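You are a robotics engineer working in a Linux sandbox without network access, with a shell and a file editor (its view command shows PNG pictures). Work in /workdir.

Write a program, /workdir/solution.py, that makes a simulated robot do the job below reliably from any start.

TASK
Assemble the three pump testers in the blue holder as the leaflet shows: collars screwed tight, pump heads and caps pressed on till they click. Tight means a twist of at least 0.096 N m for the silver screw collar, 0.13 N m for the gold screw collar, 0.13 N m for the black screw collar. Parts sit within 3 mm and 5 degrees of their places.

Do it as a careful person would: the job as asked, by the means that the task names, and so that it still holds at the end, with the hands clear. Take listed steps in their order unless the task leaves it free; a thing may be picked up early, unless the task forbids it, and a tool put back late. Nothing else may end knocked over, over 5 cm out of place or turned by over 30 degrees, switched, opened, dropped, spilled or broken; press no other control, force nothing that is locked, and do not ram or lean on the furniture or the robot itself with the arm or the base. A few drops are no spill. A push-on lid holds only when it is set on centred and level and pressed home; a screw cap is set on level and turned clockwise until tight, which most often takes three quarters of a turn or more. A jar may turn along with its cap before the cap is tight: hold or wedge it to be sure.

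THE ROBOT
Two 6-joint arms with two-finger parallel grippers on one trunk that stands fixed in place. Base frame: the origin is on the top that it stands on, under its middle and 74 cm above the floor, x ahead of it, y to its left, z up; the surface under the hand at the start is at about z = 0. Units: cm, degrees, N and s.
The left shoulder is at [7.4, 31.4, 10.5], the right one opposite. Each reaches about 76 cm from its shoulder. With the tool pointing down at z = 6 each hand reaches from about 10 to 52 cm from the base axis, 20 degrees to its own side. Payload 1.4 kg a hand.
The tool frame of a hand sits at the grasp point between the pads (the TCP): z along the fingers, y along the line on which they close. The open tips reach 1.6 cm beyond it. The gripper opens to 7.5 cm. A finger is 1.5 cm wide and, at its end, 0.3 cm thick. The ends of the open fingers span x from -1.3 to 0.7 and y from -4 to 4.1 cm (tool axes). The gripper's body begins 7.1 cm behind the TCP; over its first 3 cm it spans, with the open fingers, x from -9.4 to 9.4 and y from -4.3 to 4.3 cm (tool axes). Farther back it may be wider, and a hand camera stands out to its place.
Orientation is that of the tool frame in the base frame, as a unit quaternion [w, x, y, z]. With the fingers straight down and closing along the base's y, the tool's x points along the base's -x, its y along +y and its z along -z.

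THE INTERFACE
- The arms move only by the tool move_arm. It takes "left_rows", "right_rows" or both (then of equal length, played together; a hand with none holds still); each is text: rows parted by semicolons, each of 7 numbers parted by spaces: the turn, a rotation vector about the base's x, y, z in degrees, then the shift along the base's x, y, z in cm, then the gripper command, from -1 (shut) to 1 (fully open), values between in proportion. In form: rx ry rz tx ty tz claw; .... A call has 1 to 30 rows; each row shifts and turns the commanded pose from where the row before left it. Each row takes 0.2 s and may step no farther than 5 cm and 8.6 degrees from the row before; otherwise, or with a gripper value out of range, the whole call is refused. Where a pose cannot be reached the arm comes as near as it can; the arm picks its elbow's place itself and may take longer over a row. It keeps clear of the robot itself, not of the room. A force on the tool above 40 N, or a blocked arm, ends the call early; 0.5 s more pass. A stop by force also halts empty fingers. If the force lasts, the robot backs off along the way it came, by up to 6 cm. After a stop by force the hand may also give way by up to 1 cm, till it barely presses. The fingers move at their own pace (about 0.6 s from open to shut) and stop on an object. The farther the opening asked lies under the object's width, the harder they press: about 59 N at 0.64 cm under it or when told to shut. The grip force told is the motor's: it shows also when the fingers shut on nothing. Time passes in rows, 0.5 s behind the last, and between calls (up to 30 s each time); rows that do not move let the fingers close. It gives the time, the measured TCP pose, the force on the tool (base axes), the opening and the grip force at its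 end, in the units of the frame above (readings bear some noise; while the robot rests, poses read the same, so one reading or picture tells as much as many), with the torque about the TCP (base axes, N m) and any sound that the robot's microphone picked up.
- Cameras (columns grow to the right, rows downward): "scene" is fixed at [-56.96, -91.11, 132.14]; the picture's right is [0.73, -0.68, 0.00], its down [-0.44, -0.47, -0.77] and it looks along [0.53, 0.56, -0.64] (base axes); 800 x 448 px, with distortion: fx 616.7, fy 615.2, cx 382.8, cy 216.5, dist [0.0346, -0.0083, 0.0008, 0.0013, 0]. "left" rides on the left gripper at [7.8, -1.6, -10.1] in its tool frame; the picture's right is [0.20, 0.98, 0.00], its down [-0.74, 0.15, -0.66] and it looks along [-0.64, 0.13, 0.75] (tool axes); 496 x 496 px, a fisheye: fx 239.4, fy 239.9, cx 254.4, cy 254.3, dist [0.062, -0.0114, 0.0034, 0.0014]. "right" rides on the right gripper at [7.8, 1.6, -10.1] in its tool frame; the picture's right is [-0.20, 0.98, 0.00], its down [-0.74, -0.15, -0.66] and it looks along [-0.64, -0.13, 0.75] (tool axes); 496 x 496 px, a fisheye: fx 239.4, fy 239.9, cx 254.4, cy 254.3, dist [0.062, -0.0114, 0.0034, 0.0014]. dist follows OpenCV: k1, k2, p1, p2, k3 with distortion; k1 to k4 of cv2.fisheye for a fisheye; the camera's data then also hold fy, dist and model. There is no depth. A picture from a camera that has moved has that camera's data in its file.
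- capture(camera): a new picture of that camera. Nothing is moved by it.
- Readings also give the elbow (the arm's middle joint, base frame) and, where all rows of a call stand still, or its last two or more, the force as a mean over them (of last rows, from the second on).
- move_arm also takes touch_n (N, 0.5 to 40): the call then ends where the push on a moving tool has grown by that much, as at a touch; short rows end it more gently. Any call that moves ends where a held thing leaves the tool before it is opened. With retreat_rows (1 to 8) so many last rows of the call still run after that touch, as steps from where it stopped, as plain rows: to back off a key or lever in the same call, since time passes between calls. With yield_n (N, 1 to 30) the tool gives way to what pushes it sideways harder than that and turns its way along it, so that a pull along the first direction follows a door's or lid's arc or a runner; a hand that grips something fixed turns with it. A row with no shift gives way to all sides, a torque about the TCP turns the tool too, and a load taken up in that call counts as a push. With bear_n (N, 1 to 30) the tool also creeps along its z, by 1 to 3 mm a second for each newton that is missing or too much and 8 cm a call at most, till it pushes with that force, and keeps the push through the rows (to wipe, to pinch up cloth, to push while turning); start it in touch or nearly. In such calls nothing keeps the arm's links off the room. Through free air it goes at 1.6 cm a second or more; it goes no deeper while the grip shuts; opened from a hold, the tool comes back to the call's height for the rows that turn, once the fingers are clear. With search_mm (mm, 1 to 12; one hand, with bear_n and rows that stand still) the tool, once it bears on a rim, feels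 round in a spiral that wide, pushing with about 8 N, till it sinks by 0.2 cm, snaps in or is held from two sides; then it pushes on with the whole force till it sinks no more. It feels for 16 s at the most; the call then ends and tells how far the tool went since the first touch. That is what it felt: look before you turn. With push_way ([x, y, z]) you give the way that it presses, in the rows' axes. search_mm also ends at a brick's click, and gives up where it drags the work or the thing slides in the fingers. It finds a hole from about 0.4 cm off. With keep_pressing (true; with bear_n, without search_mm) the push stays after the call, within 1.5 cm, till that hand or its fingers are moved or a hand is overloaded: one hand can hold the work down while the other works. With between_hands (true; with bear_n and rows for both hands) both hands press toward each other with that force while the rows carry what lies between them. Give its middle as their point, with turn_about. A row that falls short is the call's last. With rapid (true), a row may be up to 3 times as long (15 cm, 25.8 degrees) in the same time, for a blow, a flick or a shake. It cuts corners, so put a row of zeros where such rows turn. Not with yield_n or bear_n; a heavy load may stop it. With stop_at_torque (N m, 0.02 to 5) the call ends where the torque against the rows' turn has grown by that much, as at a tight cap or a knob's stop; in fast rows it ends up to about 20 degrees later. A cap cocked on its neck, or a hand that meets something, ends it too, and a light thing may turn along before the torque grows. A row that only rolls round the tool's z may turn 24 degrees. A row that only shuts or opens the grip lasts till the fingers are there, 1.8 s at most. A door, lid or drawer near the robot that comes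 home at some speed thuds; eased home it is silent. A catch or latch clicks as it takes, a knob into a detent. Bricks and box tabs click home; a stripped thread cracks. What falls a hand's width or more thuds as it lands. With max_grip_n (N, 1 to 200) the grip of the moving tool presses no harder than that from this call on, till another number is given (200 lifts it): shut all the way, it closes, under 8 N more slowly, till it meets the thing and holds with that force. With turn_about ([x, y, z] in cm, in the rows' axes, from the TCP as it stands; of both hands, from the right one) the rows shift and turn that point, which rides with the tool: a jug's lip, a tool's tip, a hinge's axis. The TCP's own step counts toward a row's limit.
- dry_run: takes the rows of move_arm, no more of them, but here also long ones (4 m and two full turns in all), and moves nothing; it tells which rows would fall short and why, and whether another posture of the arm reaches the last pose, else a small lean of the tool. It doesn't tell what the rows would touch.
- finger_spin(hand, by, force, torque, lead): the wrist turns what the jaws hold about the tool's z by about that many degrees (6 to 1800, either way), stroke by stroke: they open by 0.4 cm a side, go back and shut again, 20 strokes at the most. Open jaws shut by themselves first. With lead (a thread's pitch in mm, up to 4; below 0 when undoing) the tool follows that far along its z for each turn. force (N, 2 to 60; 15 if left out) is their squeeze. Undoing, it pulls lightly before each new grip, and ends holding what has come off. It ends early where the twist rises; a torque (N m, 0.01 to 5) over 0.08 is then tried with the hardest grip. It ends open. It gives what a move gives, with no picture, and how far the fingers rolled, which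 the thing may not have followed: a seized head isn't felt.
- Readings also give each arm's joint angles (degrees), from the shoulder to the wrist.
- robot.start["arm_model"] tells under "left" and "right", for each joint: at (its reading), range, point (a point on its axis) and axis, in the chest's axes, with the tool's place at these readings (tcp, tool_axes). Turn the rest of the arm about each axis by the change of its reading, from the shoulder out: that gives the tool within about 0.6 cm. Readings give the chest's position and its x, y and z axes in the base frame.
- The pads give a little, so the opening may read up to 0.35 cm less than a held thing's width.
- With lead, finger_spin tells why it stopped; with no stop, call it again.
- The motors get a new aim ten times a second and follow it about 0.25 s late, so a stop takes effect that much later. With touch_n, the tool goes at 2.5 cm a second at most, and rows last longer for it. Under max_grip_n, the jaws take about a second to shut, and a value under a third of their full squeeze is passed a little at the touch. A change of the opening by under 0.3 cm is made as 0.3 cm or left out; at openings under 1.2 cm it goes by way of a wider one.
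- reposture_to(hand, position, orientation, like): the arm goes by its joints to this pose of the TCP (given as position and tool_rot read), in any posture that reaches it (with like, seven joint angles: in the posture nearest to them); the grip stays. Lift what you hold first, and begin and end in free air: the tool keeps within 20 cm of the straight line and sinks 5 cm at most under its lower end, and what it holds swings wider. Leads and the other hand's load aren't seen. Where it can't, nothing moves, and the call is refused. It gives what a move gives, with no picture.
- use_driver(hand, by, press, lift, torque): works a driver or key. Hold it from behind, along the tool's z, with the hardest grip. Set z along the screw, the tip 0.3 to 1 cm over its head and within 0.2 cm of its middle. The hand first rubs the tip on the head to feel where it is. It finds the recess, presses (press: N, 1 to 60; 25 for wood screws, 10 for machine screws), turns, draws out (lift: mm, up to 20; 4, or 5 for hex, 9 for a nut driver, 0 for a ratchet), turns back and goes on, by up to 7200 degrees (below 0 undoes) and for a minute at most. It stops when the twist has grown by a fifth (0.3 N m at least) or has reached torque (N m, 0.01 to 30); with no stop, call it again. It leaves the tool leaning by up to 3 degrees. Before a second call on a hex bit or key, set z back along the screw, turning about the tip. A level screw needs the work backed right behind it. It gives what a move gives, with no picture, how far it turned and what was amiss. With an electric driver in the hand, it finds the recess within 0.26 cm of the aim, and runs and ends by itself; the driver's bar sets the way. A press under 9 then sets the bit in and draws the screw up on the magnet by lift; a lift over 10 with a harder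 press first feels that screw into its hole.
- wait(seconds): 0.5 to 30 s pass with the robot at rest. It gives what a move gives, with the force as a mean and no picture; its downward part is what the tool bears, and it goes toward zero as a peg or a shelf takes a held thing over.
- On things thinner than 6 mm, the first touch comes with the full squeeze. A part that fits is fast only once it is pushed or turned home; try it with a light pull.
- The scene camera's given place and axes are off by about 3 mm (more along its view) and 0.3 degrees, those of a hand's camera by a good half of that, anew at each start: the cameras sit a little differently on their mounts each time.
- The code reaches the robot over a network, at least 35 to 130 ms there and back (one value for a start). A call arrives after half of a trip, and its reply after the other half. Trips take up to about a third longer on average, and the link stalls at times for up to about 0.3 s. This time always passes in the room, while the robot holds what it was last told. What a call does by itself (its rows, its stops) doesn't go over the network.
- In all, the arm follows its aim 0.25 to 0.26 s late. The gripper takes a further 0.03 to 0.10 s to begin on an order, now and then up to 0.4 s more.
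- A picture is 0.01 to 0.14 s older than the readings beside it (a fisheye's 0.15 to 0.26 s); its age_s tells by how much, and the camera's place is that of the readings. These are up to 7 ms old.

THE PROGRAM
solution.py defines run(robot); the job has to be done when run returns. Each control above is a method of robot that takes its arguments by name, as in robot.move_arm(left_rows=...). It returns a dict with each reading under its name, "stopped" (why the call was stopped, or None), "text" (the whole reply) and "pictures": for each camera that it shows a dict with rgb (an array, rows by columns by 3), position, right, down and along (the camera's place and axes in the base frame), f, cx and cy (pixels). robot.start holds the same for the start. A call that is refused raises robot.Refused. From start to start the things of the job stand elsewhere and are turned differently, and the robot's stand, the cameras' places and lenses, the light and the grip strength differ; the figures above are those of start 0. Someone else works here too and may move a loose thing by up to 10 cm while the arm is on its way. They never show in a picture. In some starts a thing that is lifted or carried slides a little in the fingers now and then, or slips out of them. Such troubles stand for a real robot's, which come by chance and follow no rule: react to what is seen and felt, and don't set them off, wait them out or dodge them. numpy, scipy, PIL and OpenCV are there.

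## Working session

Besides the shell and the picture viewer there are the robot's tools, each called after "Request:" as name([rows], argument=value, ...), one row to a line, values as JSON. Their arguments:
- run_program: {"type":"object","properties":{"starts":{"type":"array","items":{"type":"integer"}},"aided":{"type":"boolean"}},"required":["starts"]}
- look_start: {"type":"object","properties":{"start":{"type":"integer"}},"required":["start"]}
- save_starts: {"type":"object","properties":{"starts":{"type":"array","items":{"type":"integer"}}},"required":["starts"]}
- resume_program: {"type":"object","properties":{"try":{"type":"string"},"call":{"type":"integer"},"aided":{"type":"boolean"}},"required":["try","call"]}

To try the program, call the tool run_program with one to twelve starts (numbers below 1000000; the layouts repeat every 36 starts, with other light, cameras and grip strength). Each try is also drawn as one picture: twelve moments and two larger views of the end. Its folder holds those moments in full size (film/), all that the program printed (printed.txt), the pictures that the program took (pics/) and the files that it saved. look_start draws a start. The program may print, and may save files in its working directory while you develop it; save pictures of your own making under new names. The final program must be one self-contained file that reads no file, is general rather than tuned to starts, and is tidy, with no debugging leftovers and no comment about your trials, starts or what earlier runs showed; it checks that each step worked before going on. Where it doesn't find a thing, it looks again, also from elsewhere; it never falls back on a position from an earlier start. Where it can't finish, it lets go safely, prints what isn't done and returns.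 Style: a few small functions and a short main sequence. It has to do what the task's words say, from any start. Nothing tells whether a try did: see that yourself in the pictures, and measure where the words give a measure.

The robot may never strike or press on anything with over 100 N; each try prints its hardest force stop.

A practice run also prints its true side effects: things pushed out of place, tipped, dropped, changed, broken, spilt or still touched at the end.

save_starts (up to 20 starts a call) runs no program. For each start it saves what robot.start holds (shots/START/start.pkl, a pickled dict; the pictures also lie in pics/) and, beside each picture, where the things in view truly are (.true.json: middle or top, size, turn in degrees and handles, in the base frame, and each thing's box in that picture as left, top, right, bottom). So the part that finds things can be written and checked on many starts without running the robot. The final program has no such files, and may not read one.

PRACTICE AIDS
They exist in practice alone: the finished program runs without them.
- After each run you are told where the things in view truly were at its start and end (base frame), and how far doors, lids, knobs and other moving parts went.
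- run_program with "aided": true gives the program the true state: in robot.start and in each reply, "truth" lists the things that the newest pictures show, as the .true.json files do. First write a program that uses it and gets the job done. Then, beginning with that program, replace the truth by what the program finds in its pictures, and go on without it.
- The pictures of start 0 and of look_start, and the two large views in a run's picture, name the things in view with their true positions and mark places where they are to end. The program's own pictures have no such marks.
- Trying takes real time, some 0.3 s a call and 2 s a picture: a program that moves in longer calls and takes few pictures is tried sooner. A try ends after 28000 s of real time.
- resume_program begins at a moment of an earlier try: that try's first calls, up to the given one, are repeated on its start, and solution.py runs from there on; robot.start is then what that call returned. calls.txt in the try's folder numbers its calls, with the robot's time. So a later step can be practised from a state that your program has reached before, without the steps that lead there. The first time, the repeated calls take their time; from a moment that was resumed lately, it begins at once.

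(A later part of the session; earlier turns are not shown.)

Request:
run_program(starts=[44,62,67,41,72,73,74,75,76,79,81,84], aided=true)

```text
start 44: the program ran to its end; ended at 1948 s after 1125 calls; force stops 0; side effects: none; picture: runs/033_start44/film.png
truly, at the start (base frame, cm): serum tester bottle middle [23.7, -30.2, 4.1], turned 106.0 degrees; short dip tube pump middle [38.0, 23.0, 8.5], turned -90.0 degrees; foundation tester bottle middle [24.4, -15.4, 4.6], turned 154.0 degrees; medium dip tube pump middle [38.0, 35.0, 8.0], turned -90.0 degrees; cleanser tester bottle middle [16.4, -46.8, 5.3], turned 94.0 degrees; long dip tube pump middle [38.0, 29.0, 7.3], turned -90.0 degrees; silver screw collar middle [19.0, -36.6, 0.9], turned 144.0 degrees; silver pump head middle [13.8, 33.4, 0.8], turned 65.0 degrees; silver rimmed cap middle [21.6, 14.8, 1.4], turned -132.0 degrees; gold screw collar middle [40.0, -10.9, 0.9], turned 102.0 degrees; gold pump head middle [13.1, 21.5, 0.8], turned 108.0 degrees; gold rimmed cap middle [14.9, 0.9, 1.6], turned -13.0 degrees; black screw collar middle [15.9, -11.7, 0.9], turned -18.0 degrees; black pump head middle [23.4, 32.3, 0.8], turned -111.0 degrees; black rimmed cap middle [31.9, -39.1, 1.8], turned 144.0 degrees; tester leaflet middle [54.1, -23.4, 13.3], turned -90.0 degrees
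truly, at the end (base frame, cm): serum tester bottle middle [31.6, 6.4, 4.7], turned 90.0 degrees; short dip tube pump middle [31.6, 6.4, 6.5], turned -124.0 degrees; foundation tester bottle middle [31.6, -1.9, 5.2], turned 90.0 degrees; cleanser tester bottle middle [31.7, -10.6, 5.9], turned 90.0 degrees; silver screw collar middle [31.6, 6.4, 8.4], turned -142.0 degrees; silver pump head middle [31.6, 6.4, 11.4], turned 10.0 degrees; silver rimmed cap middle [31.6, 6.4, 10.4], turned 90.0 degrees; gold screw collar middle [31.6, -1.9, 9.4], turned 159.0 degrees; gold pump head middle [31.6, -1.9, 12.4], turned 177.0 degrees; gold rimmed cap middle [31.6, -1.9, 11.4], turned 178.0 degrees; black screw collar middle [31.7, -10.6, 10.8], turned -49.0 degrees; black pump head middle [31.7, -10.6, 13.8], turned -154.0 degrees; black rimmed cap middle [31.7, -10.6, 12.8], turned -73.0 degrees; tester leaflet middle [54.1, -23.4, 13.3], turned -90.0 degrees; carton leaflet middle [50.6, 21.0, 13.3], turned 90.0 degrees
truly, parts that move: brown shipping carton back top flap turns from 90 (shut) to 0 (open) degrees: 0 at the start, 0 to 0 on the way, 0 at the end; brown shipping carton front top flap turns from 90 (shut) to 0 (open) degrees: 0 at the start, 0 to 0 on the way, 0 at the end; brown shipping carton left top flap turns from 90 (shut) to 0 (open) degrees: 0 at the start, 0 to 0 on the way, 0 at the end
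[1102 1907] Trying again: the cleanser cap does not click.
[1125 1948] All three testers are assembled.
[1125 1948] sbo0 fbo0 cbo0 spu0 fpu0 cpu0 sco0 ! fco25 cco6 che0 fhe1 she0 sca0 fca4 cca0 cpu 108

start 62: the program ran to its end; ended at 1948 s after 951 calls; force stops 0; side effects: none; picture: runs/033_start62/film.png
truly, at the start (base frame, cm): serum tester bottle middle [23.3, -3.5, 4.1], turned -11.0 degrees; short dip tube pump middle [38.0, 43.0, 8.5], turned -90.0 degrees; foundation tester bottle middle [12.6, -8.6, 4.6], turned 76.0 degrees; medium dip tube pump middle [38.0, 55.0, 8.0], turned -90.0 degrees; cleanser tester bottle middle [36.5, -4.7, 5.3], turned -144.0 degrees; long dip tube pump middle [38.0, 49.0, 7.3], turned -90.0 degrees; silver screw collar middle [34.7, -15.7, 0.9], turned -122.0 degrees; silver pump head middle [11.4, 23.7, 0.8], turned 169.0 degrees; silver rimmed cap middle [19.5, 30.7, 1.4], turned -161.0 degrees; gold screw collar middle [15.7, 11.4, 0.9], turned 78.0 degrees; gold pump head middle [15.3, 46.4, 0.8], turned 96.0 degrees; gold rimmed cap middle [20.3, 20.6, 1.6], turned 40.0 degrees; black screw collar middle [17.7, -18.1, 0.9], turned -41.0 degrees; black pump head middle [23.0, 40.8, 0.8], turned -46.0 degrees; black rimmed cap middle [27.8, -20.2, 1.8], turned 173.0 degrees; tester leaflet middle [51.7, -2.8, 13.3], turned -90.0 degrees
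truly, at the end (base frame, cm): serum tester bottle middle [31.6, 26.5, 4.7], turned 87.0 degrees; foundation tester bottle middle [31.6, 18.0, 5.2], turned 88.0 degrees; cleanser tester bottle middle [31.6, 9.5, 5.9], turned -90.0 degrees; long dip tube pump middle [31.6, 9.5, 7.6], turned -176.0 degrees; silver screw collar middle [31.6, 26.5, 8.4], turned -96.0 degrees; silver pump head middle [11.4, 23.7, 0.8], turned 169.0 degrees; silver rimmed cap middle [19.5, 30.7, 1.4], turned -161.0 degrees; gold screw collar middle [31.6, 18.0, 9.4], turned 105.0 degrees; gold pump head middle [31.6, 18.0, 12.4], turned 13.0 degrees; gold rimmed cap middle [24.1, 50.4, 1.6], turned -124.0 degrees; black screw collar middle [31.6, 9.5, 10.8], turned -13.0 degrees; black pump head middle [31.6, 9.5, 13.8], turned -113.0 degrees; black rimmed cap middle [27.8, -20.2, 1.8], turned 173.0 degrees; carton leaflet middle [50.9, 41.0, 13.3], turned 90.0 degrees
[890 1597] Trying again: the fingers are held up on their way to the serum head.
[894 1642] Trying again: the left arm was stopped on its way: None.
[897 1677] Trying again: the left arm was stopped on its way: None.
[900 1713] Trying again: the left arm was stopped on its way: None.
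[924 1822] Trying again: the serum head is not where it was.
[947 1903] Trying again: the right arm was stopped on its way: None.
[951 1948] Trying again: the left arm was stopped on its way: None.
[951 1948] DEV ABORT
[951 1948] sbo0 cbo0 ! fbo12 spu0 fpu0 cpu0 fco3 cco0 sco4 fhe0 che0 cpu 451

start 67: the program ran to its end; ended at 1882 s after 1106 calls; force stops 0; side effects: none; picture: runs/033_start67/film.png
truly, at the start (base frame, cm): serum tester bottle middle [16.8, -20.3, 4.1], turned -163.0 degrees; short dip tube pump middle [38.0, 43.0, 8.5], turned -90.0 degrees; foundation tester bottle middle [15.4, 5.1, 4.6], turned -149.0 degrees; medium dip tube pump middle [38.0, 55.0, 8.0], turned -90.0 degrees; cleanser tester bottle middle [26.5, -0.4, 5.3], turned 115.0 degrees; long dip tube pump middle [38.0, 49.0, 7.3], turned -90.0 degrees; silver screw collar middle [34.3, -8.3, 0.9], turned -130.0 degrees; silver pump head middle [17.8, 32.5, 0.8], turned 70.0 degrees; silver rimmed cap middle [17.3, 16.5, 1.4], turned -56.0 degrees; gold screw collar middle [6.6, -7.1, 0.9], turned -112.0 degrees; gold pump head middle [36.2, 66.7, 0.8], turned 57.0 degrees; gold rimmed cap middle [22.7, 38.0, 1.6], turned -87.0 degrees; black screw collar middle [35.3, -2.9, 0.9], turned -85.0 degrees; black pump head middle [12.9, 26.7, 0.8], turned -108.0 degrees; black rimmed cap middle [23.9, 9.6, 1.8], turned 166.0 degrees; carton leaflet middle [50.6, 41.0, 13.3], turned 90.0 degrees
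truly, at the end (base frame, cm): serum tester bottle middle [31.6, 26.5, 4.7], turned -90.0 degrees; short dip tube pump middle [31.7, 26.5, 6.5], turned -137.0 degrees; foundation tester bottle middle [31.7, 17.9, 5.2], turned -90.0 degrees; medium dip tube pump middle [31.6, 17.9, 6.9], turned -161.0 degrees; cleanser tester bottle middle [31.6, 9.5, 5.9], turned 89.0 degrees; long dip tube pump middle [31.7, 9.5, 7.6], turned -168.0 degrees; silver screw collar middle [31.6, 26.5, 8.4], turned -70.0 degrees; silver pump head middle [31.7, 26.5, 11.4], turned 47.0 degrees; silver rimmed cap middle [31.6, 26.5, 10.4], turned -169.0 degrees; gold screw collar middle [31.7, 17.9, 9.4], turned 165.0 degrees; gold pump head middle [31.6, 17.9, 12.4], turned -24.0 degrees; gold rimmed cap middle [31.7, 17.9, 11.4], turned 111.0 degrees; black screw collar middle [31.6, 9.5, 10.8], turned -80.0 degrees; black pump head middle [31.7, 9.5, 13.8], turned 81.0 degrees; black rimmed cap middle [31.6, 9.5, 12.8], turned -57.0 degrees; carton leaflet middle [50.6, 41.0, 13.3], turned 90.0 degrees
truly, parts that move: brown shipping carton back top flap turns from 90 (shut) to 0 (open) degrees: 0 at the start, 0 to 0 on the way, 0 at the end; brown shipping carton left top flap turns from 90 (shut) to 0 (open) degrees: 0 at the start, 0 to 0 on the way, 0 at the end
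[102 187] Trying again: the cleanser head is not where it was.
[1006 1709] Trying again: the serum cap does not click.
[1079 1833] Trying again: the cleanser cap does not click.
[1106 1882] All three testers are assembled.
[1106 1882] fbo0 cbo0 sbo0 spu0 fpu0 cpu0 sco0 cco2 fco0 fhe0 she0 che0 fca0 sca0 cca0 cpu 158

start 41: the program ran to its end; ended at 1874 s after 1070 calls; force stops 0; side effects: none; picture: runs/033_start41/film.png
truly, at the start (base frame, cm): short dip tube pump middle [38.0, 3.0, 8.5], turned -90.0 degrees; foundation tester bottle middle [31.8, -52.7, 4.6], turned -44.0 degrees; medium dip tube pump middle [38.0, 15.0, 8.0], turned -90.0 degrees; cleanser tester bottle middle [48.5, -71.5, 5.3], turned 115.0 degrees; long dip tube pump middle [38.0, 9.0, 7.3], turned -90.0 degrees; silver screw collar middle [37.0, -21.8, 0.9], turned 166.0 degrees; silver rimmed cap middle [30.7, -0.5, 1.4], turned 75.0 degrees; gold screw collar middle [18.8, -44.7, 0.9], turned -172.0 degrees; gold pump head middle [15.6, -14.3, 0.8], turned -82.0 degrees; gold rimmed cap middle [22.5, -3.5, 1.6], turned -86.0 degrees; black screw collar middle [39.4, -30.4, 0.9], turned -51.0 degrees; black pump head middle [18.0, 6.7, 0.8], turned 109.0 degrees; black rimmed cap middle [14.3, -52.1, 1.8], turned 44.0 degrees; tester leaflet middle [53.9, -44.5, 13.3], turned -90.0 degrees; carton leaflet middle [50.6, 1.0, 13.3], turned 90.0 degrees; brown shipping carton back top flap middle [70.1, -15.5, 1.1], turned to 0.0 degrees (shut 90.0, open 0.0)
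truly, at the end (base frame, cm): serum tester bottle middle [31.7, -13.5, 4.7], turned 90.0 degrees; short dip tube pump middle [31.7, -13.5, 6.5], turned -136.0 degrees; foundation tester bottle middle [31.6, -22.0, 5.2], turned 90.0 degrees; medium dip tube pump middle [31.7, -22.1, 6.9], turned -144.0 degrees; cleanser tester bottle middle [31.6, -30.5, 5.9], turned 89.0 degrees; long dip tube pump middle [31.7, -30.5, 7.6], turned -152.0 degrees; silver screw collar middle [31.7, -13.5, 8.4], turned 175.0 degrees; silver pump head middle [31.7, -13.5, 11.4], turned 41.0 degrees; silver rimmed cap middle [31.7, -13.5, 10.4], turned -166.0 degrees; gold screw collar middle [31.6, -22.0, 9.4], turned -122.0 degrees; gold pump head middle [31.7, -22.1, 12.4], turned -109.0 degrees; gold rimmed cap middle [31.6, -22.0, 11.4], turned 142.0 degrees; black screw collar middle [31.6, -30.5, 10.8], turned -95.0 degrees; black pump head middle [31.7, -30.5, 13.8], turned 66.0 degrees; black rimmed cap middle [31.6, -30.5, 12.8], turned -136.0 degrees; tester leaflet middle [53.9, -44.5, 13.3], turned -90.0 degrees
truly, parts that move: brown shipping carton back top flap turns from 90 (shut) to 0 (open) degrees: 0 at the start, 0 to 0 on the way, 0 at the end; brown shipping carton left top flap turns from 90 (shut) to 0 (open) degrees: 0 at the start, 0 to 0 on the way, 0 at the end; brown shipping carton front top flap turns from 90 (shut) to 0 (open) degrees: 0 at the start, 0 to 0 on the way, 0 at the end
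[1070 1874] All three testers are assembled.
[1070 1874] fbo0 sbo3 cbo0 spu0 cpu0 fpu1 sco0 fco5 cco0 fhe0 che0 she0 cca0 fca2 sca5 cpu 142

start 72: the program ran to its end; ended at 2172 s after 1264 calls; force stops 0; side effects: none; picture: runs/033_start72/film.png
truly, at the start (base frame, cm): serum tester bottle middle [17.2, -17.8, 4.1], turned -126.0 degrees; short dip tube pump middle [38.0, 43.0, 8.5], turned -90.0 degrees; foundation tester bottle middle [7.9, 9.1, 4.6], turned -122.0 degrees; medium dip tube pump middle [38.0, 55.0, 8.0], turned -90.0 degrees; cleanser tester bottle middle [20.6, 11.1, 5.3], turned -100.0 degrees; long dip tube pump middle [38.0, 49.0, 7.3], turned -90.0 degrees; silver screw collar middle [38.8, 7.8, 0.9], turned -180.0 degrees; silver pump head middle [16.7, 20.6, 0.8], turned 100.0 degrees; silver rimmed cap middle [22.1, 54.2, 1.4], turned 144.0 degrees; gold screw collar middle [39.2, -12.5, 0.9], turned -171.0 degrees; gold pump head middle [15.1, 15.8, 0.8], turned 45.0 degrees; gold rimmed cap middle [37.5, 29.1, 1.6], turned -85.0 degrees; black screw collar middle [26.8, -7.7, 0.9], turned 69.0 degrees; black pump head middle [13.0, 45.3, 0.8], turned -45.0 degrees; black rimmed cap middle [38.0, 17.4, 1.8], turned -8.0 degrees; tester leaflet middle [54.1, -11.0, 13.3], turned -88.0 degrees
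truly, at the end (base frame, cm): serum tester bottle middle [31.7, 26.6, 4.7], turned -90.0 degrees; short dip tube pump middle [31.7, 26.5, 6.5], turned -130.0 degrees; foundation tester bottle middle [31.6, 18.0, 5.2], turned -90.0 degrees; medium dip tube pump middle [31.6, 18.0, 6.9], turned -167.0 degrees; cleanser tester bottle middle [31.6, 9.5, 5.9], turned -91.0 degrees; long dip tube pump middle [31.6, 9.5, 7.6], turned -162.0 degrees; silver screw collar middle [31.7, 26.6, 8.4], turned -153.0 degrees; silver pump head middle [31.7, 26.5, 11.4], turned 142.0 degrees; silver rimmed cap middle [31.7, 26.6, 10.4], turned -133.0 degrees; gold screw collar middle [31.6, 18.0, 9.4], turned -169.0 degrees; gold pump head middle [31.6, 18.0, 12.4], turned 75.0 degrees; gold rimmed cap middle [31.6, 18.0, 11.4], turned 156.0 degrees; black screw collar middle [31.6, 9.5, 10.8], turned 77.0 degrees; black pump head middle [31.6, 9.5, 13.8], turned -142.0 degrees; black rimmed cap middle [31.6, 9.5, 12.8], turned -179.0 degrees; carton leaflet middle [50.6, 41.0, 13.3], turned 90.0 degrees
[1242 2131] Trying again: the foundation cap does not click.
[1264 2172] All three testers are assembled.
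[1264 2172] fbo1 cbo0 sbo0 spu0 fpu0 cpu0 sco5 cco0 fco0 she0 fhe0 che0 sca3 cca0 ! ! fca0 cpu 127

start 73: the program ran to its end; ended at 2078 s after 1171 calls; force stops 0; side effects: none; picture: runs/033_start73/film.png
truly, at the start (base frame, cm): serum tester bottle middle [39.6, -30.7, 4.1], turned 74.0 degrees; short dip tube pump middle [38.0, 43.0, 8.5], turned -90.0 degrees; foundation tester bottle middle [12.1, -9.9, 4.6], turned 68.0 degrees; medium dip tube pump middle [38.0, 55.0, 8.0], turned -90.0 degrees; cleanser tester bottle middle [30.8, -4.4, 5.3], turned 118.0 degrees; long dip tube pump middle [38.0, 49.0, 7.3], turned -90.0 degrees; silver screw collar middle [26.1, -22.2, 0.9], turned -108.0 degrees; silver rimmed cap middle [14.8, 50.4, 1.4], turned -117.0 degrees; gold screw collar middle [14.0, 22.7, 0.9], turned 14.0 degrees; gold pump head middle [21.3, 32.5, 0.8], turned -141.0 degrees; gold rimmed cap middle [23.1, 44.4, 1.6], turned 106.0 degrees; black screw collar middle [15.2, -3.0, 0.9], turned -52.0 degrees; black pump head middle [14.3, 16.8, 0.8], turned -91.0 degrees; black rimmed cap middle [31.7, -33.9, 1.8], turned 106.0 degrees; tester leaflet middle [47.5, -4.6, 13.3], turned -92.0 degrees; carton leaflet middle [50.6, 41.0, 13.3], turned 90.0 degrees
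truly, at the end (base frame, cm): serum tester bottle middle [31.7, 26.4, 4.7], turned -90.0 degrees; short dip tube pump middle [31.6, 26.4, 6.5], turned -141.0 degrees; foundation tester bottle middle [31.7, 18.0, 5.2], turned 90.0 degrees; medium dip tube pump middle [31.7, 18.0, 6.9], turned -161.0 degrees; cleanser tester bottle middle [31.6, 9.5, 5.9], turned 89.0 degrees; silver screw collar middle [31.7, 26.4, 8.4], turned -59.0 degrees; silver pump head middle [31.6, 26.4, 11.4], turned 145.0 degrees; silver rimmed cap middle [31.7, 26.4, 10.4], turned 99.0 degrees; gold screw collar middle [31.7, 18.0, 9.4], turned -1.0 degrees; gold pump head middle [31.7, 18.0, 12.4], turned -178.0 degrees; gold rimmed cap middle [31.7, 18.0, 11.4], turned -175.0 degrees; black screw collar middle [31.6, 9.5, 10.8], turned -74.0 degrees; black pump head middle [31.6, 9.4, 13.8], turned -83.0 degrees; black rimmed cap middle [31.6, 9.5, 12.8], turned -51.0 degrees; carton leaflet middle [50.6, 41.0, 13.3], turned 90.0 degrees
[1171 2078] All three testers are assembled.
[1171 2078] ! fbo11 cbo0 sbo0 spu0 fpu0 cpu0 cco0 sco2 fco3 she4 fhe0 che0 cca0 fca1 sca0 cpu 110

start 74: the program ran to its end; ended at 1788 s after 1051 calls; force stops 0; side effects: none; picture: runs/033_start74/film.png
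truly, at the start (base frame, cm): serum tester bottle middle [29.7, -4.9, 4.1], turned -119.0 degrees; short dip tube pump middle [38.0, 43.0, 8.5], turned -90.0 degrees; foundation tester bottle middle [38.7, 11.0, 4.6], turned 89.0 degrees; medium dip tube pump middle [38.0, 55.0, 8.0], turned -90.0 degrees; cleanser tester bottle middle [21.4, 5.9, 5.3], turned 27.0 degrees; long dip tube pump middle [38.0, 49.0, 7.3], turned -90.0 degrees; silver screw collar middle [17.3, -12.9, 0.9], turned -146.0 degrees; silver pump head middle [18.5, 33.4, 0.8], turned -91.0 degrees; silver rimmed cap middle [29.9, 36.6, 1.4], turned 37.0 degrees; gold screw collar middle [25.6, -13.6, 0.9], turned 86.0 degrees; gold pump head middle [20.7, 44.0, 0.8], turned 180.0 degrees; gold rimmed cap middle [16.6, 19.5, 1.6], turned -72.0 degrees; black screw collar middle [29.7, -31.1, 0.9], turned 161.0 degrees; black pump head middle [23.1, 29.7, 0.8], turned -120.0 degrees; black rimmed cap middle [32.9, -13.3, 1.8], turned -119.0 degrees; carton leaflet middle [50.6, 41.0, 13.3], turned 90.0 degrees
truly, at the end (base frame, cm): serum tester bottle middle [31.6, 26.4, 4.7], turned -90.0 degrees; short dip tube pump middle [31.6, 26.5, 6.5], turned -132.0 degrees; foundation tester bottle middle [31.6, 17.9, 5.2], turned 90.0 degrees; medium dip tube pump middle [31.6, 17.9, 6.9], turned -166.0 degrees; cleanser tester bottle middle [31.5, 9.4, 5.9], turned 90.0 degrees; long dip tube pump middle [31.5, 9.4, 7.6], turned -166.0 degrees; silver screw collar middle [31.6, 26.4, 8.4], turned -61.0 degrees; silver pump head middle [31.6, 26.5, 11.4], turned -113.0 degrees; silver rimmed cap middle [31.6, 26.4, 10.4], turned 127.0 degrees; gold screw collar middle [31.6, 17.9, 9.4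], turned 123.0 degrees; gold pump head middle [31.6, 17.9, 12.4], turned 114.0 degrees; gold rimmed cap middle [31.6, 17.9, 11.4], turned -151.0 degrees; black screw collar middle [31.5, 9.4, 10.8], turned -155.0 degrees; black pump head middle [31.5, 9.4, 13.8], turned -156.0 degrees; black rimmed cap middle [31.5, 9.4, 12.8], turned -50.0 degrees; carton leaflet middle [50.6, 41.0, 13.3], turned 90.0 degrees
[962 1622] Trying again: the cleanser cap does not click.
[1051 1788] All three testers are assembled.
[1051 1788] sbo0 fbo0 cbo0 spu0 fpu0 cpu0 sco0 fco5 cco2 she0 fhe0 che0 fca0 cca0 sca0 cpu 91

start 75: the program ran to its end; ended at 2809 s after 1606 calls; force stops 0; side effects: none; picture: runs/033_start75/film.png
truly, at the start (base frame, cm): serum tester bottle middle [5.9, 15.5, 4.1], turned -11.0 degrees; short dip tube pump middle [38.0, 43.0, 8.5], turned -90.0 degrees; foundation tester bottle middle [22.3, -17.3, 4.6], turned -172.0 degrees; medium dip tube pump middle [38.0, 55.0, 8.0], turned -90.0 degrees; cleanser tester bottle middle [14.9, -17.1, 5.3], turned 123.0 degrees; long dip tube pump middle [38.0, 49.0, 7.3], turned -90.0 degrees; silver screw collar middle [39.6, 13.5, 0.9], turned -94.0 degrees; silver pump head middle [23.6, 10.9, 0.8], turned 111.0 degrees; silver rimmed cap middle [28.4, 42.0, 1.4], turned -167.0 degrees; gold screw collar middle [15.1, 10.1, 0.9], turned 37.0 degrees; gold pump head middle [18.1, 20.4, 0.8], turned -29.0 degrees; gold rimmed cap middle [27.8, 58.3, 1.6], turned 63.0 degrees; black screw collar middle [33.0, -7.8, 0.9], turned -10.0 degrees; black pump head middle [20.6, 43.5, 0.8], turned -114.0 degrees; black rimmed cap middle [12.2, 0.8, 1.8], turned -31.0 degrees; tester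 leaflet middle [53.6, -4.7, 13.3], turned -89.0 degrees
truly, at the end (base frame, cm): serum tester bottle middle [31.7, 26.5, 4.7], turned -90.0 degrees; short dip tube pump middle [31.6, 26.6, 6.5], turned -145.0 degrees; foundation tester bottle middle [31.6, 18.0, 5.2], turned -90.0 degrees; medium dip tube pump middle [31.6, 18.0, 6.9], turned -157.0 degrees; cleanser tester bottle middle [31.5, 9.5, 5.9], turned 90.0 degrees; silver screw collar middle [31.7, 26.5, 8.4], turned -81.0 degrees; silver pump head middle [31.6, 26.6, 11.4], turned 142.0 degrees; silver rimmed cap middle [31.7, 26.5, 10.4], turned -149.0 degrees; gold screw collar middle [31.6, 18.0, 9.4], turned 66.0 degrees; gold pump head middle [31.6, 18.0, 12.4], turned -21.0 degrees; gold rimmed cap middle [31.6, 18.0, 11.4], turned 83.0 degrees; black screw collar middle [31.5, 9.5, 10.8], turned -4.0 degrees; black rimmed cap middle [31.5, 9.5, 12.8], turned -161.0 degrees; carton leaflet middle [50.6, 41.0, 13.3], turned 90.0 degrees
[198 368] Trying again: the fingers are held up on their way to the serum bottle.
[209 403] Trying again: the fingers are held up on their way to the serum bottle.
[220 439] Trying again: the fingers are held up on their way to the serum bottle.
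[231 472] Trying again: the fingers are held up on their way to the serum bottle.
[1606 2809] All three testers are assembled.
[1606 2809] DEV ABORT
[1606 2809] cbo0 fbo1 ! ! sbo23 spu0 fpu0 cpu0 sco5 fco3 cco2 fhe0 che0 she2 cca0 ! sca56 fca8 cpu 149

start 76: the program ran to its end; ended at 797 s after 496 calls; force stops 0; side effects: none; picture: runs/033_start76/film.png
truly, at the start (base frame, cm): serum tester bottle middle [16.9, 2.8, 4.1], turned -109.0 degrees; short dip tube pump middle [38.0, 43.0, 8.5], turned -90.0 degrees; foundation tester bottle middle [22.3, -4.3, 4.6], turned 48.0 degrees; medium dip tube pump middle [38.0, 55.0, 8.0], turned -90.0 degrees; cleanser tester bottle middle [29.9, -6.0, 5.3], turned 136.0 degrees; long dip tube pump middle [38.0, 49.0, 7.3], turned -90.0 degrees; silver screw collar middle [23.2, 2.6, 0.9], turned -56.0 degrees; silver pump head middle [19.7, 27.6, 0.8], turned 169.0 degrees; silver rimmed cap middle [10.3, 46.3, 1.4], turned 88.0 degrees; gold screw collar middle [34.5, -13.9, 0.9], turned -59.0 degrees; gold pump head middle [30.7, 53.1, 0.8], turned -9.0 degrees; gold rimmed cap middle [19.5, 50.6, 1.6], turned 104.0 degrees; black screw collar middle [37.3, 11.3, 0.9], turned -25.0 degrees; black pump head middle [24.6, 58.5, 0.8], turned 66.0 degrees; black rimmed cap middle [9.4, -9.0, 1.8], turned -71.0 degrees; tester leaflet middle [54.3, -8.4, 13.3], turned -90.0 degrees
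truly, at the end (base frame, cm): serum tester bottle middle [31.7, 26.5, 4.7], turned -90.0 degrees; short dip tube pump middle [31.7, 26.4, 6.5], turned -135.0 degrees; foundation tester bottle middle [31.7, 17.9, 5.2], turned 90.0 degrees; medium dip tube pump middle [18.8, 13.8, 0.7], turned 56.0 degrees; cleanser tester bottle middle [31.6, 9.5, 5.9], turned 89.0 degrees; long dip tube pump middle [38.0, 49.0, 7.3], turned -90.0 degrees; silver screw collar middle [23.2, 2.6, 0.9], turned -56.0 degrees; silver pump head middle [19.7, 27.6, 0.8], turned 169.0 degrees; silver rimmed cap middle [10.3, 46.3, 1.4], turned 88.0 degrees; gold screw collar middle [34.5, -13.9, 0.9], turned -59.0 degrees; gold pump head middle [30.7, 53.1, 0.8], turned -9.0 degrees; gold rimmed cap middle [19.5, 50.6, 1.6], turned 104.0 degrees; black screw collar middle [37.3, 11.3, 0.9], turned -25.0 degrees; black pump head middle [24.6, 58.5, 0.8], turned 66.0 degrees; black rimmed cap middle [9.4, -9.0, 1.8], turned -71.0 degrees; carton leaflet middle [50.6, 41.0, 13.3], turned 90.0 degrees
truly, parts that move: brown shipping carton back top flap turns from 90 (shut) to 0 (open) degrees: 0 at the start, 0 to 0 on the way, 0 at the end; brown shipping carton left top flap turns from 90 (shut) to 0 (open) degrees: 0 at the start, 0 to 0 on the way, 0 at the end; brown shipping carton left wall turns from 90 (shut) to 0 (open) degrees: 2 at the start, 2 to 2 on the way, 2 at the end; brown shipping carton front top flap turns from 90 (shut) to 0 (open) degrees: 0 at the start, 0 to 0 on the way, 0 at the end
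[334 548] Trying again: the foundation pump does not show at its seat.
[494 786] Stopping: the foundation pump is not to be found.
[496 797] Not done: foundation pump, cleanser pump, serum collar, foundation collar, cleanser collar, serum head, foundation head, cleanser head, serum cap, foundation cap, cleanser cap
[496 797] sbo0 fbo0 cbo0 spu0 ! cpu 93

start 79: the program ran to its end; ended at 2854 s after 1602 calls; force stops 0; side effects: pt cover serum is still touched; picture: runs/033_start79/film.png
truly, at the start (base frame, cm): serum tester bottle middle [13.7, -47.7, 4.1], turned 35.0 degrees; foundation tester bottle middle [37.9, -48.4, 4.6], turned -8.0 degrees; medium dip tube pump middle [38.0, 15.0, 8.0], turned -90.0 degrees; cleanser tester bottle middle [22.4, -72.6, 5.3], turned 26.0 degrees; long dip tube pump middle [38.0, 9.0, 7.3], turned -90.0 degrees; silver screw collar middle [35.2, -57.8, 0.9], turned -66.0 degrees; silver pump head middle [38.4, -20.5, 0.8], turned -11.0 degrees; silver rimmed cap middle [17.4, 6.8, 1.4], turned 173.0 degrees; gold pump head middle [23.1, -23.3, 0.8], turned -163.0 degrees; gold rimmed cap middle [31.0, 0.0, 1.6], turned 111.0 degrees; black screw collar middle [29.1, -53.6, 0.9], turned 113.0 degrees; black pump head middle [11.3, -6.5, 0.8], turned -59.0 degrees; black rimmed cap middle [21.1, -29.0, 1.8], turned 72.0 degrees; tester leaflet middle [51.2, -48.4, 13.3], turned -89.0 degrees; carton leaflet middle [50.6, 1.0, 13.3], turned 90.0 degrees; brown shipping carton front top flap middle [70.1, -30.5, 0.2], turned to 0.0 degrees (shut 90.0, open 0.0)
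truly, at the end (base frame, cm): serum tester bottle middle [31.6, -13.5, 4.7], turned -90.0 degrees; short dip tube pump middle [31.7, -13.5, 6.5], turned -133.0 degrees; foundation tester bottle middle [31.7, -22.0, 5.2], turned 90.0 degrees; medium dip tube pump middle [31.7, -22.0, 6.9], turned -165.0 degrees; cleanser tester bottle middle [31.6, -30.5, 5.9], turned 89.0 degrees; long dip tube pump middle [31.6, -30.5, 7.6], turned -171.0 degrees; silver screw collar middle [31.6, -13.5, 8.4], turned 4.0 degrees; silver pump head middle [31.7, -13.5, 11.4], turned -7.0 degrees; silver rimmed cap middle [31.0, -12.8, 15.7], turned 105.0 degrees; gold screw collar middle [31.7, -22.0, 9.4], turned 170.0 degrees; gold pump head middle [31.7, -22.0, 12.4], turned -178.0 degrees; gold rimmed cap middle [31.0, 0.0, 1.6], turned 111.0 degrees; black screw collar middle [31.6, -30.5, 10.8], turned 148.0 degrees; black pump head middle [31.6, -30.5, 13.8], turned -126.0 degrees; black rimmed cap middle [21.1, -29.0, 1.8], turned 72.0 degrees; carton leaflet middle [50.6, 1.0, 13.3], turned 90.0 degrees
truly, parts that move: brown shipping carton front top flap turns from 90 (shut) to 0 (open) degrees: 0 at the start, 0 to 0 on the way, 0 at the end; brown shipping carton back top flap turns from 90 (shut) to 0 (open) degrees: 0 at the start, 0 to 0 on the way, 0 at the end
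[1602 2854] Trying again: the serum cap does not go in.
[1602 2854] DEV ABORT
[1602 2854] ! sbo44 fbo0 cbo5 spu0 cpu0 fpu0 sco5 fco4 cco5 che0 fhe3 she0 ! ! ! cpu 85

start 81: the program ran to its end; ended at 2026 s after 1148 calls; force stops 0; side effects: none; picture: runs/033_start81/film.png
truly, at the start (base frame, cm): short dip tube pump middle [38.0, 13.0, 8.5], turned -90.0 degrees; foundation tester bottle middle [26.5, -46.6, 4.6], turned 152.0 degrees; medium dip tube pump middle [38.0, 25.0, 8.0], turned -90.0 degrees; cleanser tester bottle middle [17.6, -46.5, 5.3], turned 108.0 degrees; long dip tube pump middle [38.0, 19.0, 7.3], turned -90.0 degrees; silver screw collar middle [18.2, -10.5, 0.9], turned -130.0 degrees; silver pump head middle [27.1, 14.5, 0.8], turned -18.0 degrees; silver rimmed cap middle [16.9, 11.5, 1.4], turned -151.0 degrees; gold screw collar middle [15.3, -2.0, 0.9], turned 89.0 degrees; gold pump head middle [23.9, -1.3, 0.8], turned -164.0 degrees; gold rimmed cap middle [20.4, 21.1, 1.6], turned 70.0 degrees; black screw collar middle [39.3, -60.6, 0.9], turned -62.0 degrees; black pump head middle [30.5, 15.7, 0.8], turned 180.0 degrees; black rimmed cap middle [39.1, -28.2, 1.8], turned -28.0 degrees; tester leaflet middle [54.1, -33.2, 13.3], turned -88.0 degrees; carton leaflet middle [50.6, 11.0, 13.3], turned 90.0 degrees
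truly, at the end (base frame, cm): serum tester bottle middle [31.6, -3.5, 4.7], turned -90.0 degrees; short dip tube pump middle [31.6, -3.5, 6.5], turned -90.0 degrees; foundation tester bottle middle [31.7, -12.1, 5.2], turned 90.0 degrees; cleanser tester bottle middle [31.7, -20.5, 5.9], turned 90.0 degrees; silver screw collar middle [31.6, -3.5, 8.4], turned -141.0 degrees; silver pump head middle [31.6, -3.5, 11.4], turned -96.0 degrees; silver rimmed cap middle [31.6, -3.5, 10.4], turned 81.0 degrees; gold rimmed cap middle [31.7, -12.1, 11.4], turned 174.0 degrees; black rimmed cap middle [31.7, -20.5, 12.8], turned -113.0 degrees; tester leaflet middle [54.1, -33.2, 13.3], turned -88.0 degrees
[1129 1991] Trying again: the cleanser cap does not click.
[1148 2026] All three testers are assembled.
[1148 2026] fbo2 cbo0 sbo2 spu0 fpu0 cpu0 sco14 fco0 cco5 ! she5 fhe0 che0 fca2 sca0 cca0 cpu 98

start 84: the program ran to its end; ended at 1974 s after 1079 calls; force stops 1, the hardest at 40 N; side effects: none; picture: runs/033_start84/film.png
truly, at the start (base frame, cm): serum tester bottle middle [19.3, -45.0, 4.1], turned 176.0 degrees; short dip tube pump middle [38.0, 13.0, 8.5], turned -90.0 degrees; foundation tester bottle middle [27.2, -42.2, 4.6], turned -19.0 degrees; medium dip tube pump middle [38.0, 25.0, 8.0], turned -90.0 degrees; cleanser tester bottle middle [25.2, -35.2, 5.3], turned -105.0 degrees; long dip tube pump middle [38.0, 19.0, 7.3], turned -90.0 degrees; silver screw collar middle [22.3, -54.6, 0.9], turned -145.0 degrees; silver pump head middle [5.4, 12.5, 0.8], turned 131.0 degrees; silver rimmed cap middle [18.4, -5.0, 1.4], turned 95.0 degrees; gold screw collar middle [12.7, -13.1, 0.9], turned 50.0 degrees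; gold pump head middle [23.7, -0.7, 0.8], turned -24.0 degrees; gold rimmed cap middle [13.1, 5.5, 1.6], turned 156.0 degrees; black screw collar middle [11.3, -50.3, 0.9], turned 26.0 degrees; black pump head middle [20.2, 20.9, 0.8], turned -147.0 degrees; tester leaflet middle [50.0, -34.2, 13.3], turned -86.0 degrees; carton leaflet middle [50.6, 11.0, 13.3], turned 90.0 degrees
truly, at the end (base frame, cm): serum tester bottle middle [31.6, -3.5, 4.7], turned -90.0 degrees; short dip tube pump middle [31.6, -3.5, 6.5], turned -113.0 degrees; foundation tester bottle middle [31.6, -12.0, 5.2], turned -90.0 degrees; medium dip tube pump middle [31.6, -12.0, 6.9], turned -137.0 degrees; cleanser tester bottle middle [31.6, -20.5, 5.9], turned -92.0 degrees; long dip tube pump middle [31.6, -20.5, 7.6], turned -145.0 degrees; silver screw collar middle [31.6, -3.5, 8.4], turned -47.0 degrees; silver pump head middle [31.6, -3.5, 11.4], turned -112.0 degrees; silver rimmed cap middle [31.6, -3.5, 10.4], turned 175.0 degrees; gold screw collar middle [31.6, -12.0, 9.4], turned 12.0 degrees; gold pump head middle [31.6, -12.0, 12.4], turned -45.0 degrees; gold rimmed cap middle [31.6, -12.0, 11.4], turned 151.0 degrees; black screw collar middle [31.6, -20.5, 10.8], turned 91.0 degrees; black pump head middle [31.6, -20.5, 13.8], turned 146.0 degrees; black rimmed cap middle [13.4, -23.0, 1.8], turned 96.0 degrees; tester leaflet middle [50.0, -34.2, 13.3], turned -86.0 degrees
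[960 1669] Trying again: the serum cap does not click.
[1026 1787] Trying again: the foundation cap does not click.
[1055 1855] Trying again: the fingers are held up on their way to the cleanser cap.
[1064 1891] Trying again: the fingers are held up on their way to the cleanser cap.
[1067 1910] Trying again: the right arm was stopped on its way: None.
[1075 1943] Trying again: the fingers are held up on their way to the cleanser cap.
[1079 1974] Trying again: the right arm was stopped on its way: None.
[1079 1974] DEV ABORT
[1079 1974] sbo0 fbo6 cbo0 spu0 fpu0 cpu6 sco5 fco0 cco0 she0 che0 fhe0 sca0 fca0 cpu 154
```

```bash
cd /workdir; sed -n '/PICK foundation pump/,$p' runs/033_start76/trace.txt | cut -c1-200 | grep -v "travel\|look survey" | head -90
```

```text
[264 443] PICK foundation pump left at [37.98 55.42  7.95] grasp 0 pitch 30 spin 0 score 1.00  T-B [ 0.1  -0.02  0.05] tilt 0/0
[267 448] look approach left
[267 448]   fit locate foundation pump score 0.49 paint 0.61 moved [0.01 0.07 0.  ] rot [0. 0. 0.] T-B [ 0.1  -0.09  0.05] (along -0.10 across -0.09) tilt 0/0
[269 452]    settle approach [37.53 55.49 17.83] miss [-0.02 -0.01  0.02] rot [-0.06  0.01 -0.26] lines 2 bias [-0.02  0.57 -1.    0.58 -0.07 -0.03]
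[270 456]    settle approach [37.53 55.49 12.83] miss [-0.01  0.06  0.04] rot [ 0.3  -0.13  0.08] lines 1 bias [-0.02  0.46 -0.87  0.41 -0.14 -0.03]
[271 458]    grip pick (0, 45) w 1.05 f 40.5
[273 459] look measure_hold left
[273 459]   fit measure_hold foundation pump score 0.60 paint 0.59 moved [-0.13  0.04 -0.  ] rot [0. 0. 0.] T-B [ 0.23 -0.    0.05] (along -0.23 across -0.00) tilt 0/0
[273 459]   HOLD foundation pump held [0.68 0.05 2.09] T-B [ 0.06 -0.    0.11] (along -0.06 across -0.00) tilt 0/0
[274 462]    line lift [37.57 55.39 22.49] f 0 miss [-0.12  0.05  0.01] rot [-0.3   0.35  0.16] F [-1.1  0.3 -2.7] w 1.05 
[277 466] look has_slid left
[277 466]   fit has_slid foundation pump score 0.39 paint 0.59 moved [-0.16  0.12  0.23] rot [ 2.19  0.63 -0.01] T-B [-0.12 -0.03 -0.26] (along 0.00 across -0.12) tilt 2/3
[277 466]   fit has_slid foundation pump score 0.34 paint 0.63 moved [ 0.17 -0.59  0.23] rot [-8.14 -2.33  0.04] T-B [-0.45  0.68 -0.25] (along 0.77 across -0.24) tilt 2/8
[278 468]    grip insert (0, 45) w 1.05 f 40.4
[279 470]    settle goes_in [31.52 18.82 21.05] miss [-0.13  0.07 -0.19] rot [ 0.06  0.28 -0.15] lines 1 bias [ 0.09  0.35 -0.4   0.44 -0.05  0.23]
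[281 471] look goes_in left
[281 471]   as_seen goes_in shift [-0.07 -0.02  0.05] edges 56 
[282 474]    settle peck [31.51 18.74 21.12] miss [-0.07 -0.02  0.03] rot [-0.03 -0.11  0.02] lines 1 bias [ 0.04  0.23 -0.31  0.39 -0.06  0.16]
[287 483]    lower peck -> 6.52 at [ 0.06 -0.08  6.52] F [-0.8  0.  -0.4] TRUE [-0.02 -0.29  6.55] tilt 2
[287 483]   PECK foundation pump gate 8.20 -> -1.68 True at [ 0.06 -0.08] TRUE [-0.02 -0.29  6.55] tilt 2
[289 484] look has_slid left
[289 484]   fit has_slid foundation pump score 0.27 paint 0.60 moved [-0.12  0.11 -0.06] rot [1.86 0.5  0.01] T-B [-0.06 -0.17  0.04] (along -0.15 across -0.11) tilt 2/2
[289 484]   fit has_slid foundation pump score 0.35 paint 0.61 moved [ 0.16 -0.59  0.23] rot [-8.17 -2.21 -0.03] T-B [-0.35  0.53 -0.25] (along 0.60 across -0.20) tilt 2/8
[289 484]   SLID
[289 484]   INSERTED foundation pump False left e 0.00 at [-0.14 -0.08  6.72] hops 0 TRUE [-0.02 -0.29  6.55] tilt 2
[290 486]    line lift [31.39 18.77 21.45] f 0 miss [ 0.03 -0.02  0.11] rot [ 0.22  0.38 -0.06] F [-3.8 -0.4 -4.4] w 1.05 
[293 489] look has_slid left
[293 489]   fit has_slid foundation pump score 0.41 paint 0.56 moved [-0.16  0.14  0.01] rot [1.53 2.63 0.  ] T-B [-0.64  0.24 -0.24] (along 0.67 across -0.12) tilt 8/3
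[293 489]   fit has_slid foundation pump score 0.42 paint 0.55 moved [-0.43  0.25  0.1 ] rot [3.63 6.24 0.  ] T-B [-0.37  0.13 -0.33] (along 0.38 across -0.08) tilt 8/7
[294 490]    grip insert (0, 45) w 1.05 f 39.7
[295 493]    settle goes_in [31.35 18.53 20.93] miss [ 0.05  0.05 -0.05] rot [-0.34  0.04 -0.  ] lines 1 bias [ 0.44  0.12 -0.08  0.16  0.39  0.41]
[297 494] look goes_in left
[297 494]   as_seen goes_in shift [-0.08  0.06  0.01] edges 90 
[298 496]    settle peck [31.44 18.54 20.95] miss [-0.03 -0.01  0.08] rot [ 0.11  0.07 -0.03] lines 1 bias [ 0.39  0.18 -0.23  0.31  0.34  0.39]
[303 506]    lower peck -> 6.93 at [0.05 0.01 6.93] F [ 1.1 -0.1  3.8] TRUE [0.72 0.06 6.75] tilt 8
[303 506]   PECK foundation pump gate 8.20 -> -1.27 True at [0.05 0.01] TRUE [0.72 0.06 6.75] tilt 8
[305 507] look has_slid left
[305 507]   fit has_slid foundation pump score 0.41 paint 0.56 moved [-0.15  0.16  0.03] rot [1.52 2.64 0.  ] T-B [-0.53  0.22 -0.22] (along 0.57 across -0.07) tilt 8/2
[305 507]   fit has_slid foundation pump score 0.42 paint 0.55 moved [-0.48  0.28  0.12] rot [4.01 6.99 0.01] T-B [-0.2   0.1  -0.31] (along 0.23 across -0.01) tilt 8/7
[306 510]    settle goes_in [31.35 18.53 14.73] miss [ 0.09 -0.09  0.06] rot [ 0.05 -0.03  0.04] lines 1 bias [ 0.31  0.3  -0.4   0.34  0.28  0.31]
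[308 511] look goes_in left
[308 511]   as_seen goes_in shift [ 0.    0.12 -0.04] edges 89 
[310 516]    settle peck [31.4  18.64 14.71] miss [ 0.04 -0.05 -0.  ] rot [-0.13  0.17  0.08] lines 2 bias [ 0.22  0.44 -0.5   0.29  0.25  0.17]
[316 527]    lower peck -> 0.56 at [ 0.42 -0.04  0.56] F [-1.7  1.5 -0.2] TRUE [3.05 0.11 1.25] tilt 40
[316 527]   PECK foundation pump gate 2.00 -> -1.44 True at [ 0.42 -0.04] TRUE [3.05 0.11 1.25] tilt 40
[318 528] look has_slid left
[318 528]   fit has_slid foundation pump score 0.06 paint 0.57 moved [ 0.19 -0.08  0.22] rot [-1.51 -2.65 -0.01] T-B [-2.44  1.38  0.51] (along 2.81 across -0.00) tilt 40/3
[318 528]   fit has_slid foundation pump score 0.08 paint 0.51 moved [ 0.24 -0.14  0.63] rot [-1.98 -3.48 -0.01] T-B [-2.49  1.44  0.09] (along 2.87 across 0.02) tilt 40/4
[319 530]    lower goes_in -> 0.46 at [ 0.5  -0.04  0.46] F [-1.9  1.3  2.4] TRUE [3.14 0.04 1.15] tilt 40
[320 533]    line goes_in [31.4  18.64 11.79] f 8 miss [ 0.57 -0.19 -0.39] rot [-0.46 -0.7   0.09] F [-1.2  0.5 10.2] w 1.05 
[320 533]   INSERTED foundation pump True left e 0.00 at [ 0.59 -0.12  0.39] hops 0 TRUE [3.14 0.04 1.15] tilt 40
[321 534]    push release f 0 at [30.92 18.82 12.29] miss [-0.06 -0.   -0.11] rot [ 0.11  0.2  -0.07] F [-0.3  0.6 -0.1] w 1.05 
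[322 535]    grip release (2.25,) w 2.24 f 0.1
[323 537]    line lift [30.9  18.79 16.28] f 0 miss [0.05 0.1  0.21] rot [0.45 0.05 0.4 ] F [-2.1  0.6 -1.9] w 2.24 
[325 538] look shows left
[325 538]   as_seen shows shift [ 0.    0.18 -0.06] edges 87 
[325 538]   fit shows foundation pump score 0.01 paint 0.05 moved [-0.03 -0.08 -0.45] rot [0. 0. 0.] T-B [-12.86  -4.27  -5.85] (along 8.96 across -10.13) tilt 84/0
[328 542] look shows left
[328 542]   as_seen shows shift [-0.01 -0.03 -0.06] edges 94 
[328 542]   fit shows foundation pump score 0.14 paint 0.01 moved [ 0.01 -0.01  0.35] rot [0. 0. 0.] T-B [-12.82  -4.16  -6.65] (along 13.46 across -0.64) tilt 84/0
[331 544] look shows left
[331 544]   as_seen shows shift [-0.07  0.02 -0.05] edges 103 
[331 544]   fit shows foundation pump score 0.14 paint 0.03 moved [-0.01  0.09 -0.3 ] rot [0. 0. 0.] T-B [-12.87  -4.29  -6.  ] (along 12.22 across -5.93) tilt 84/0
[334 548] look shows left
[334 548]   as_seen shows shift [-0.    0.11  0.  ] edges 79 
[334 548]   fit shows foundation pump score 0.13 paint 0.04 moved [ 0.06  0.06 -0.32] rot [0. 0. 0.] T-B [-12.94  -4.33  -6.03] (along 4.52 across -12.86) tilt 84/0
[334 548] Trying again: the foundation pump does not show at its seat.
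[335 550]    line lift [31.53 18.59 20.54] f 0 miss [-0.08  0.11 -0.07] rot [0.52 0.04 0.37] F [ 0.1 -0.4  0.7] w 2.24 
[335 550] SEARCH foundation pump
[494 786] Stopping: the foundation pump is not to be found.
[495 793]    line lift [ 43.7  -13.23  19.91] f 0 miss [ 0.05 -0.03 -0.07] rot [-0.04  0.45 -0.05] F [-3.  -2.5 -3.1] w 7.5 
[496 797] Not done: foundation pump, cleanser pump, serum collar, foundation collar, cleanser collar, serum head, foundation head, cleanser head, serum cap, foundation cap, cleanser cap
[496 797] sbo0 fbo0 cbo0 spu0 ! cpu 93
```

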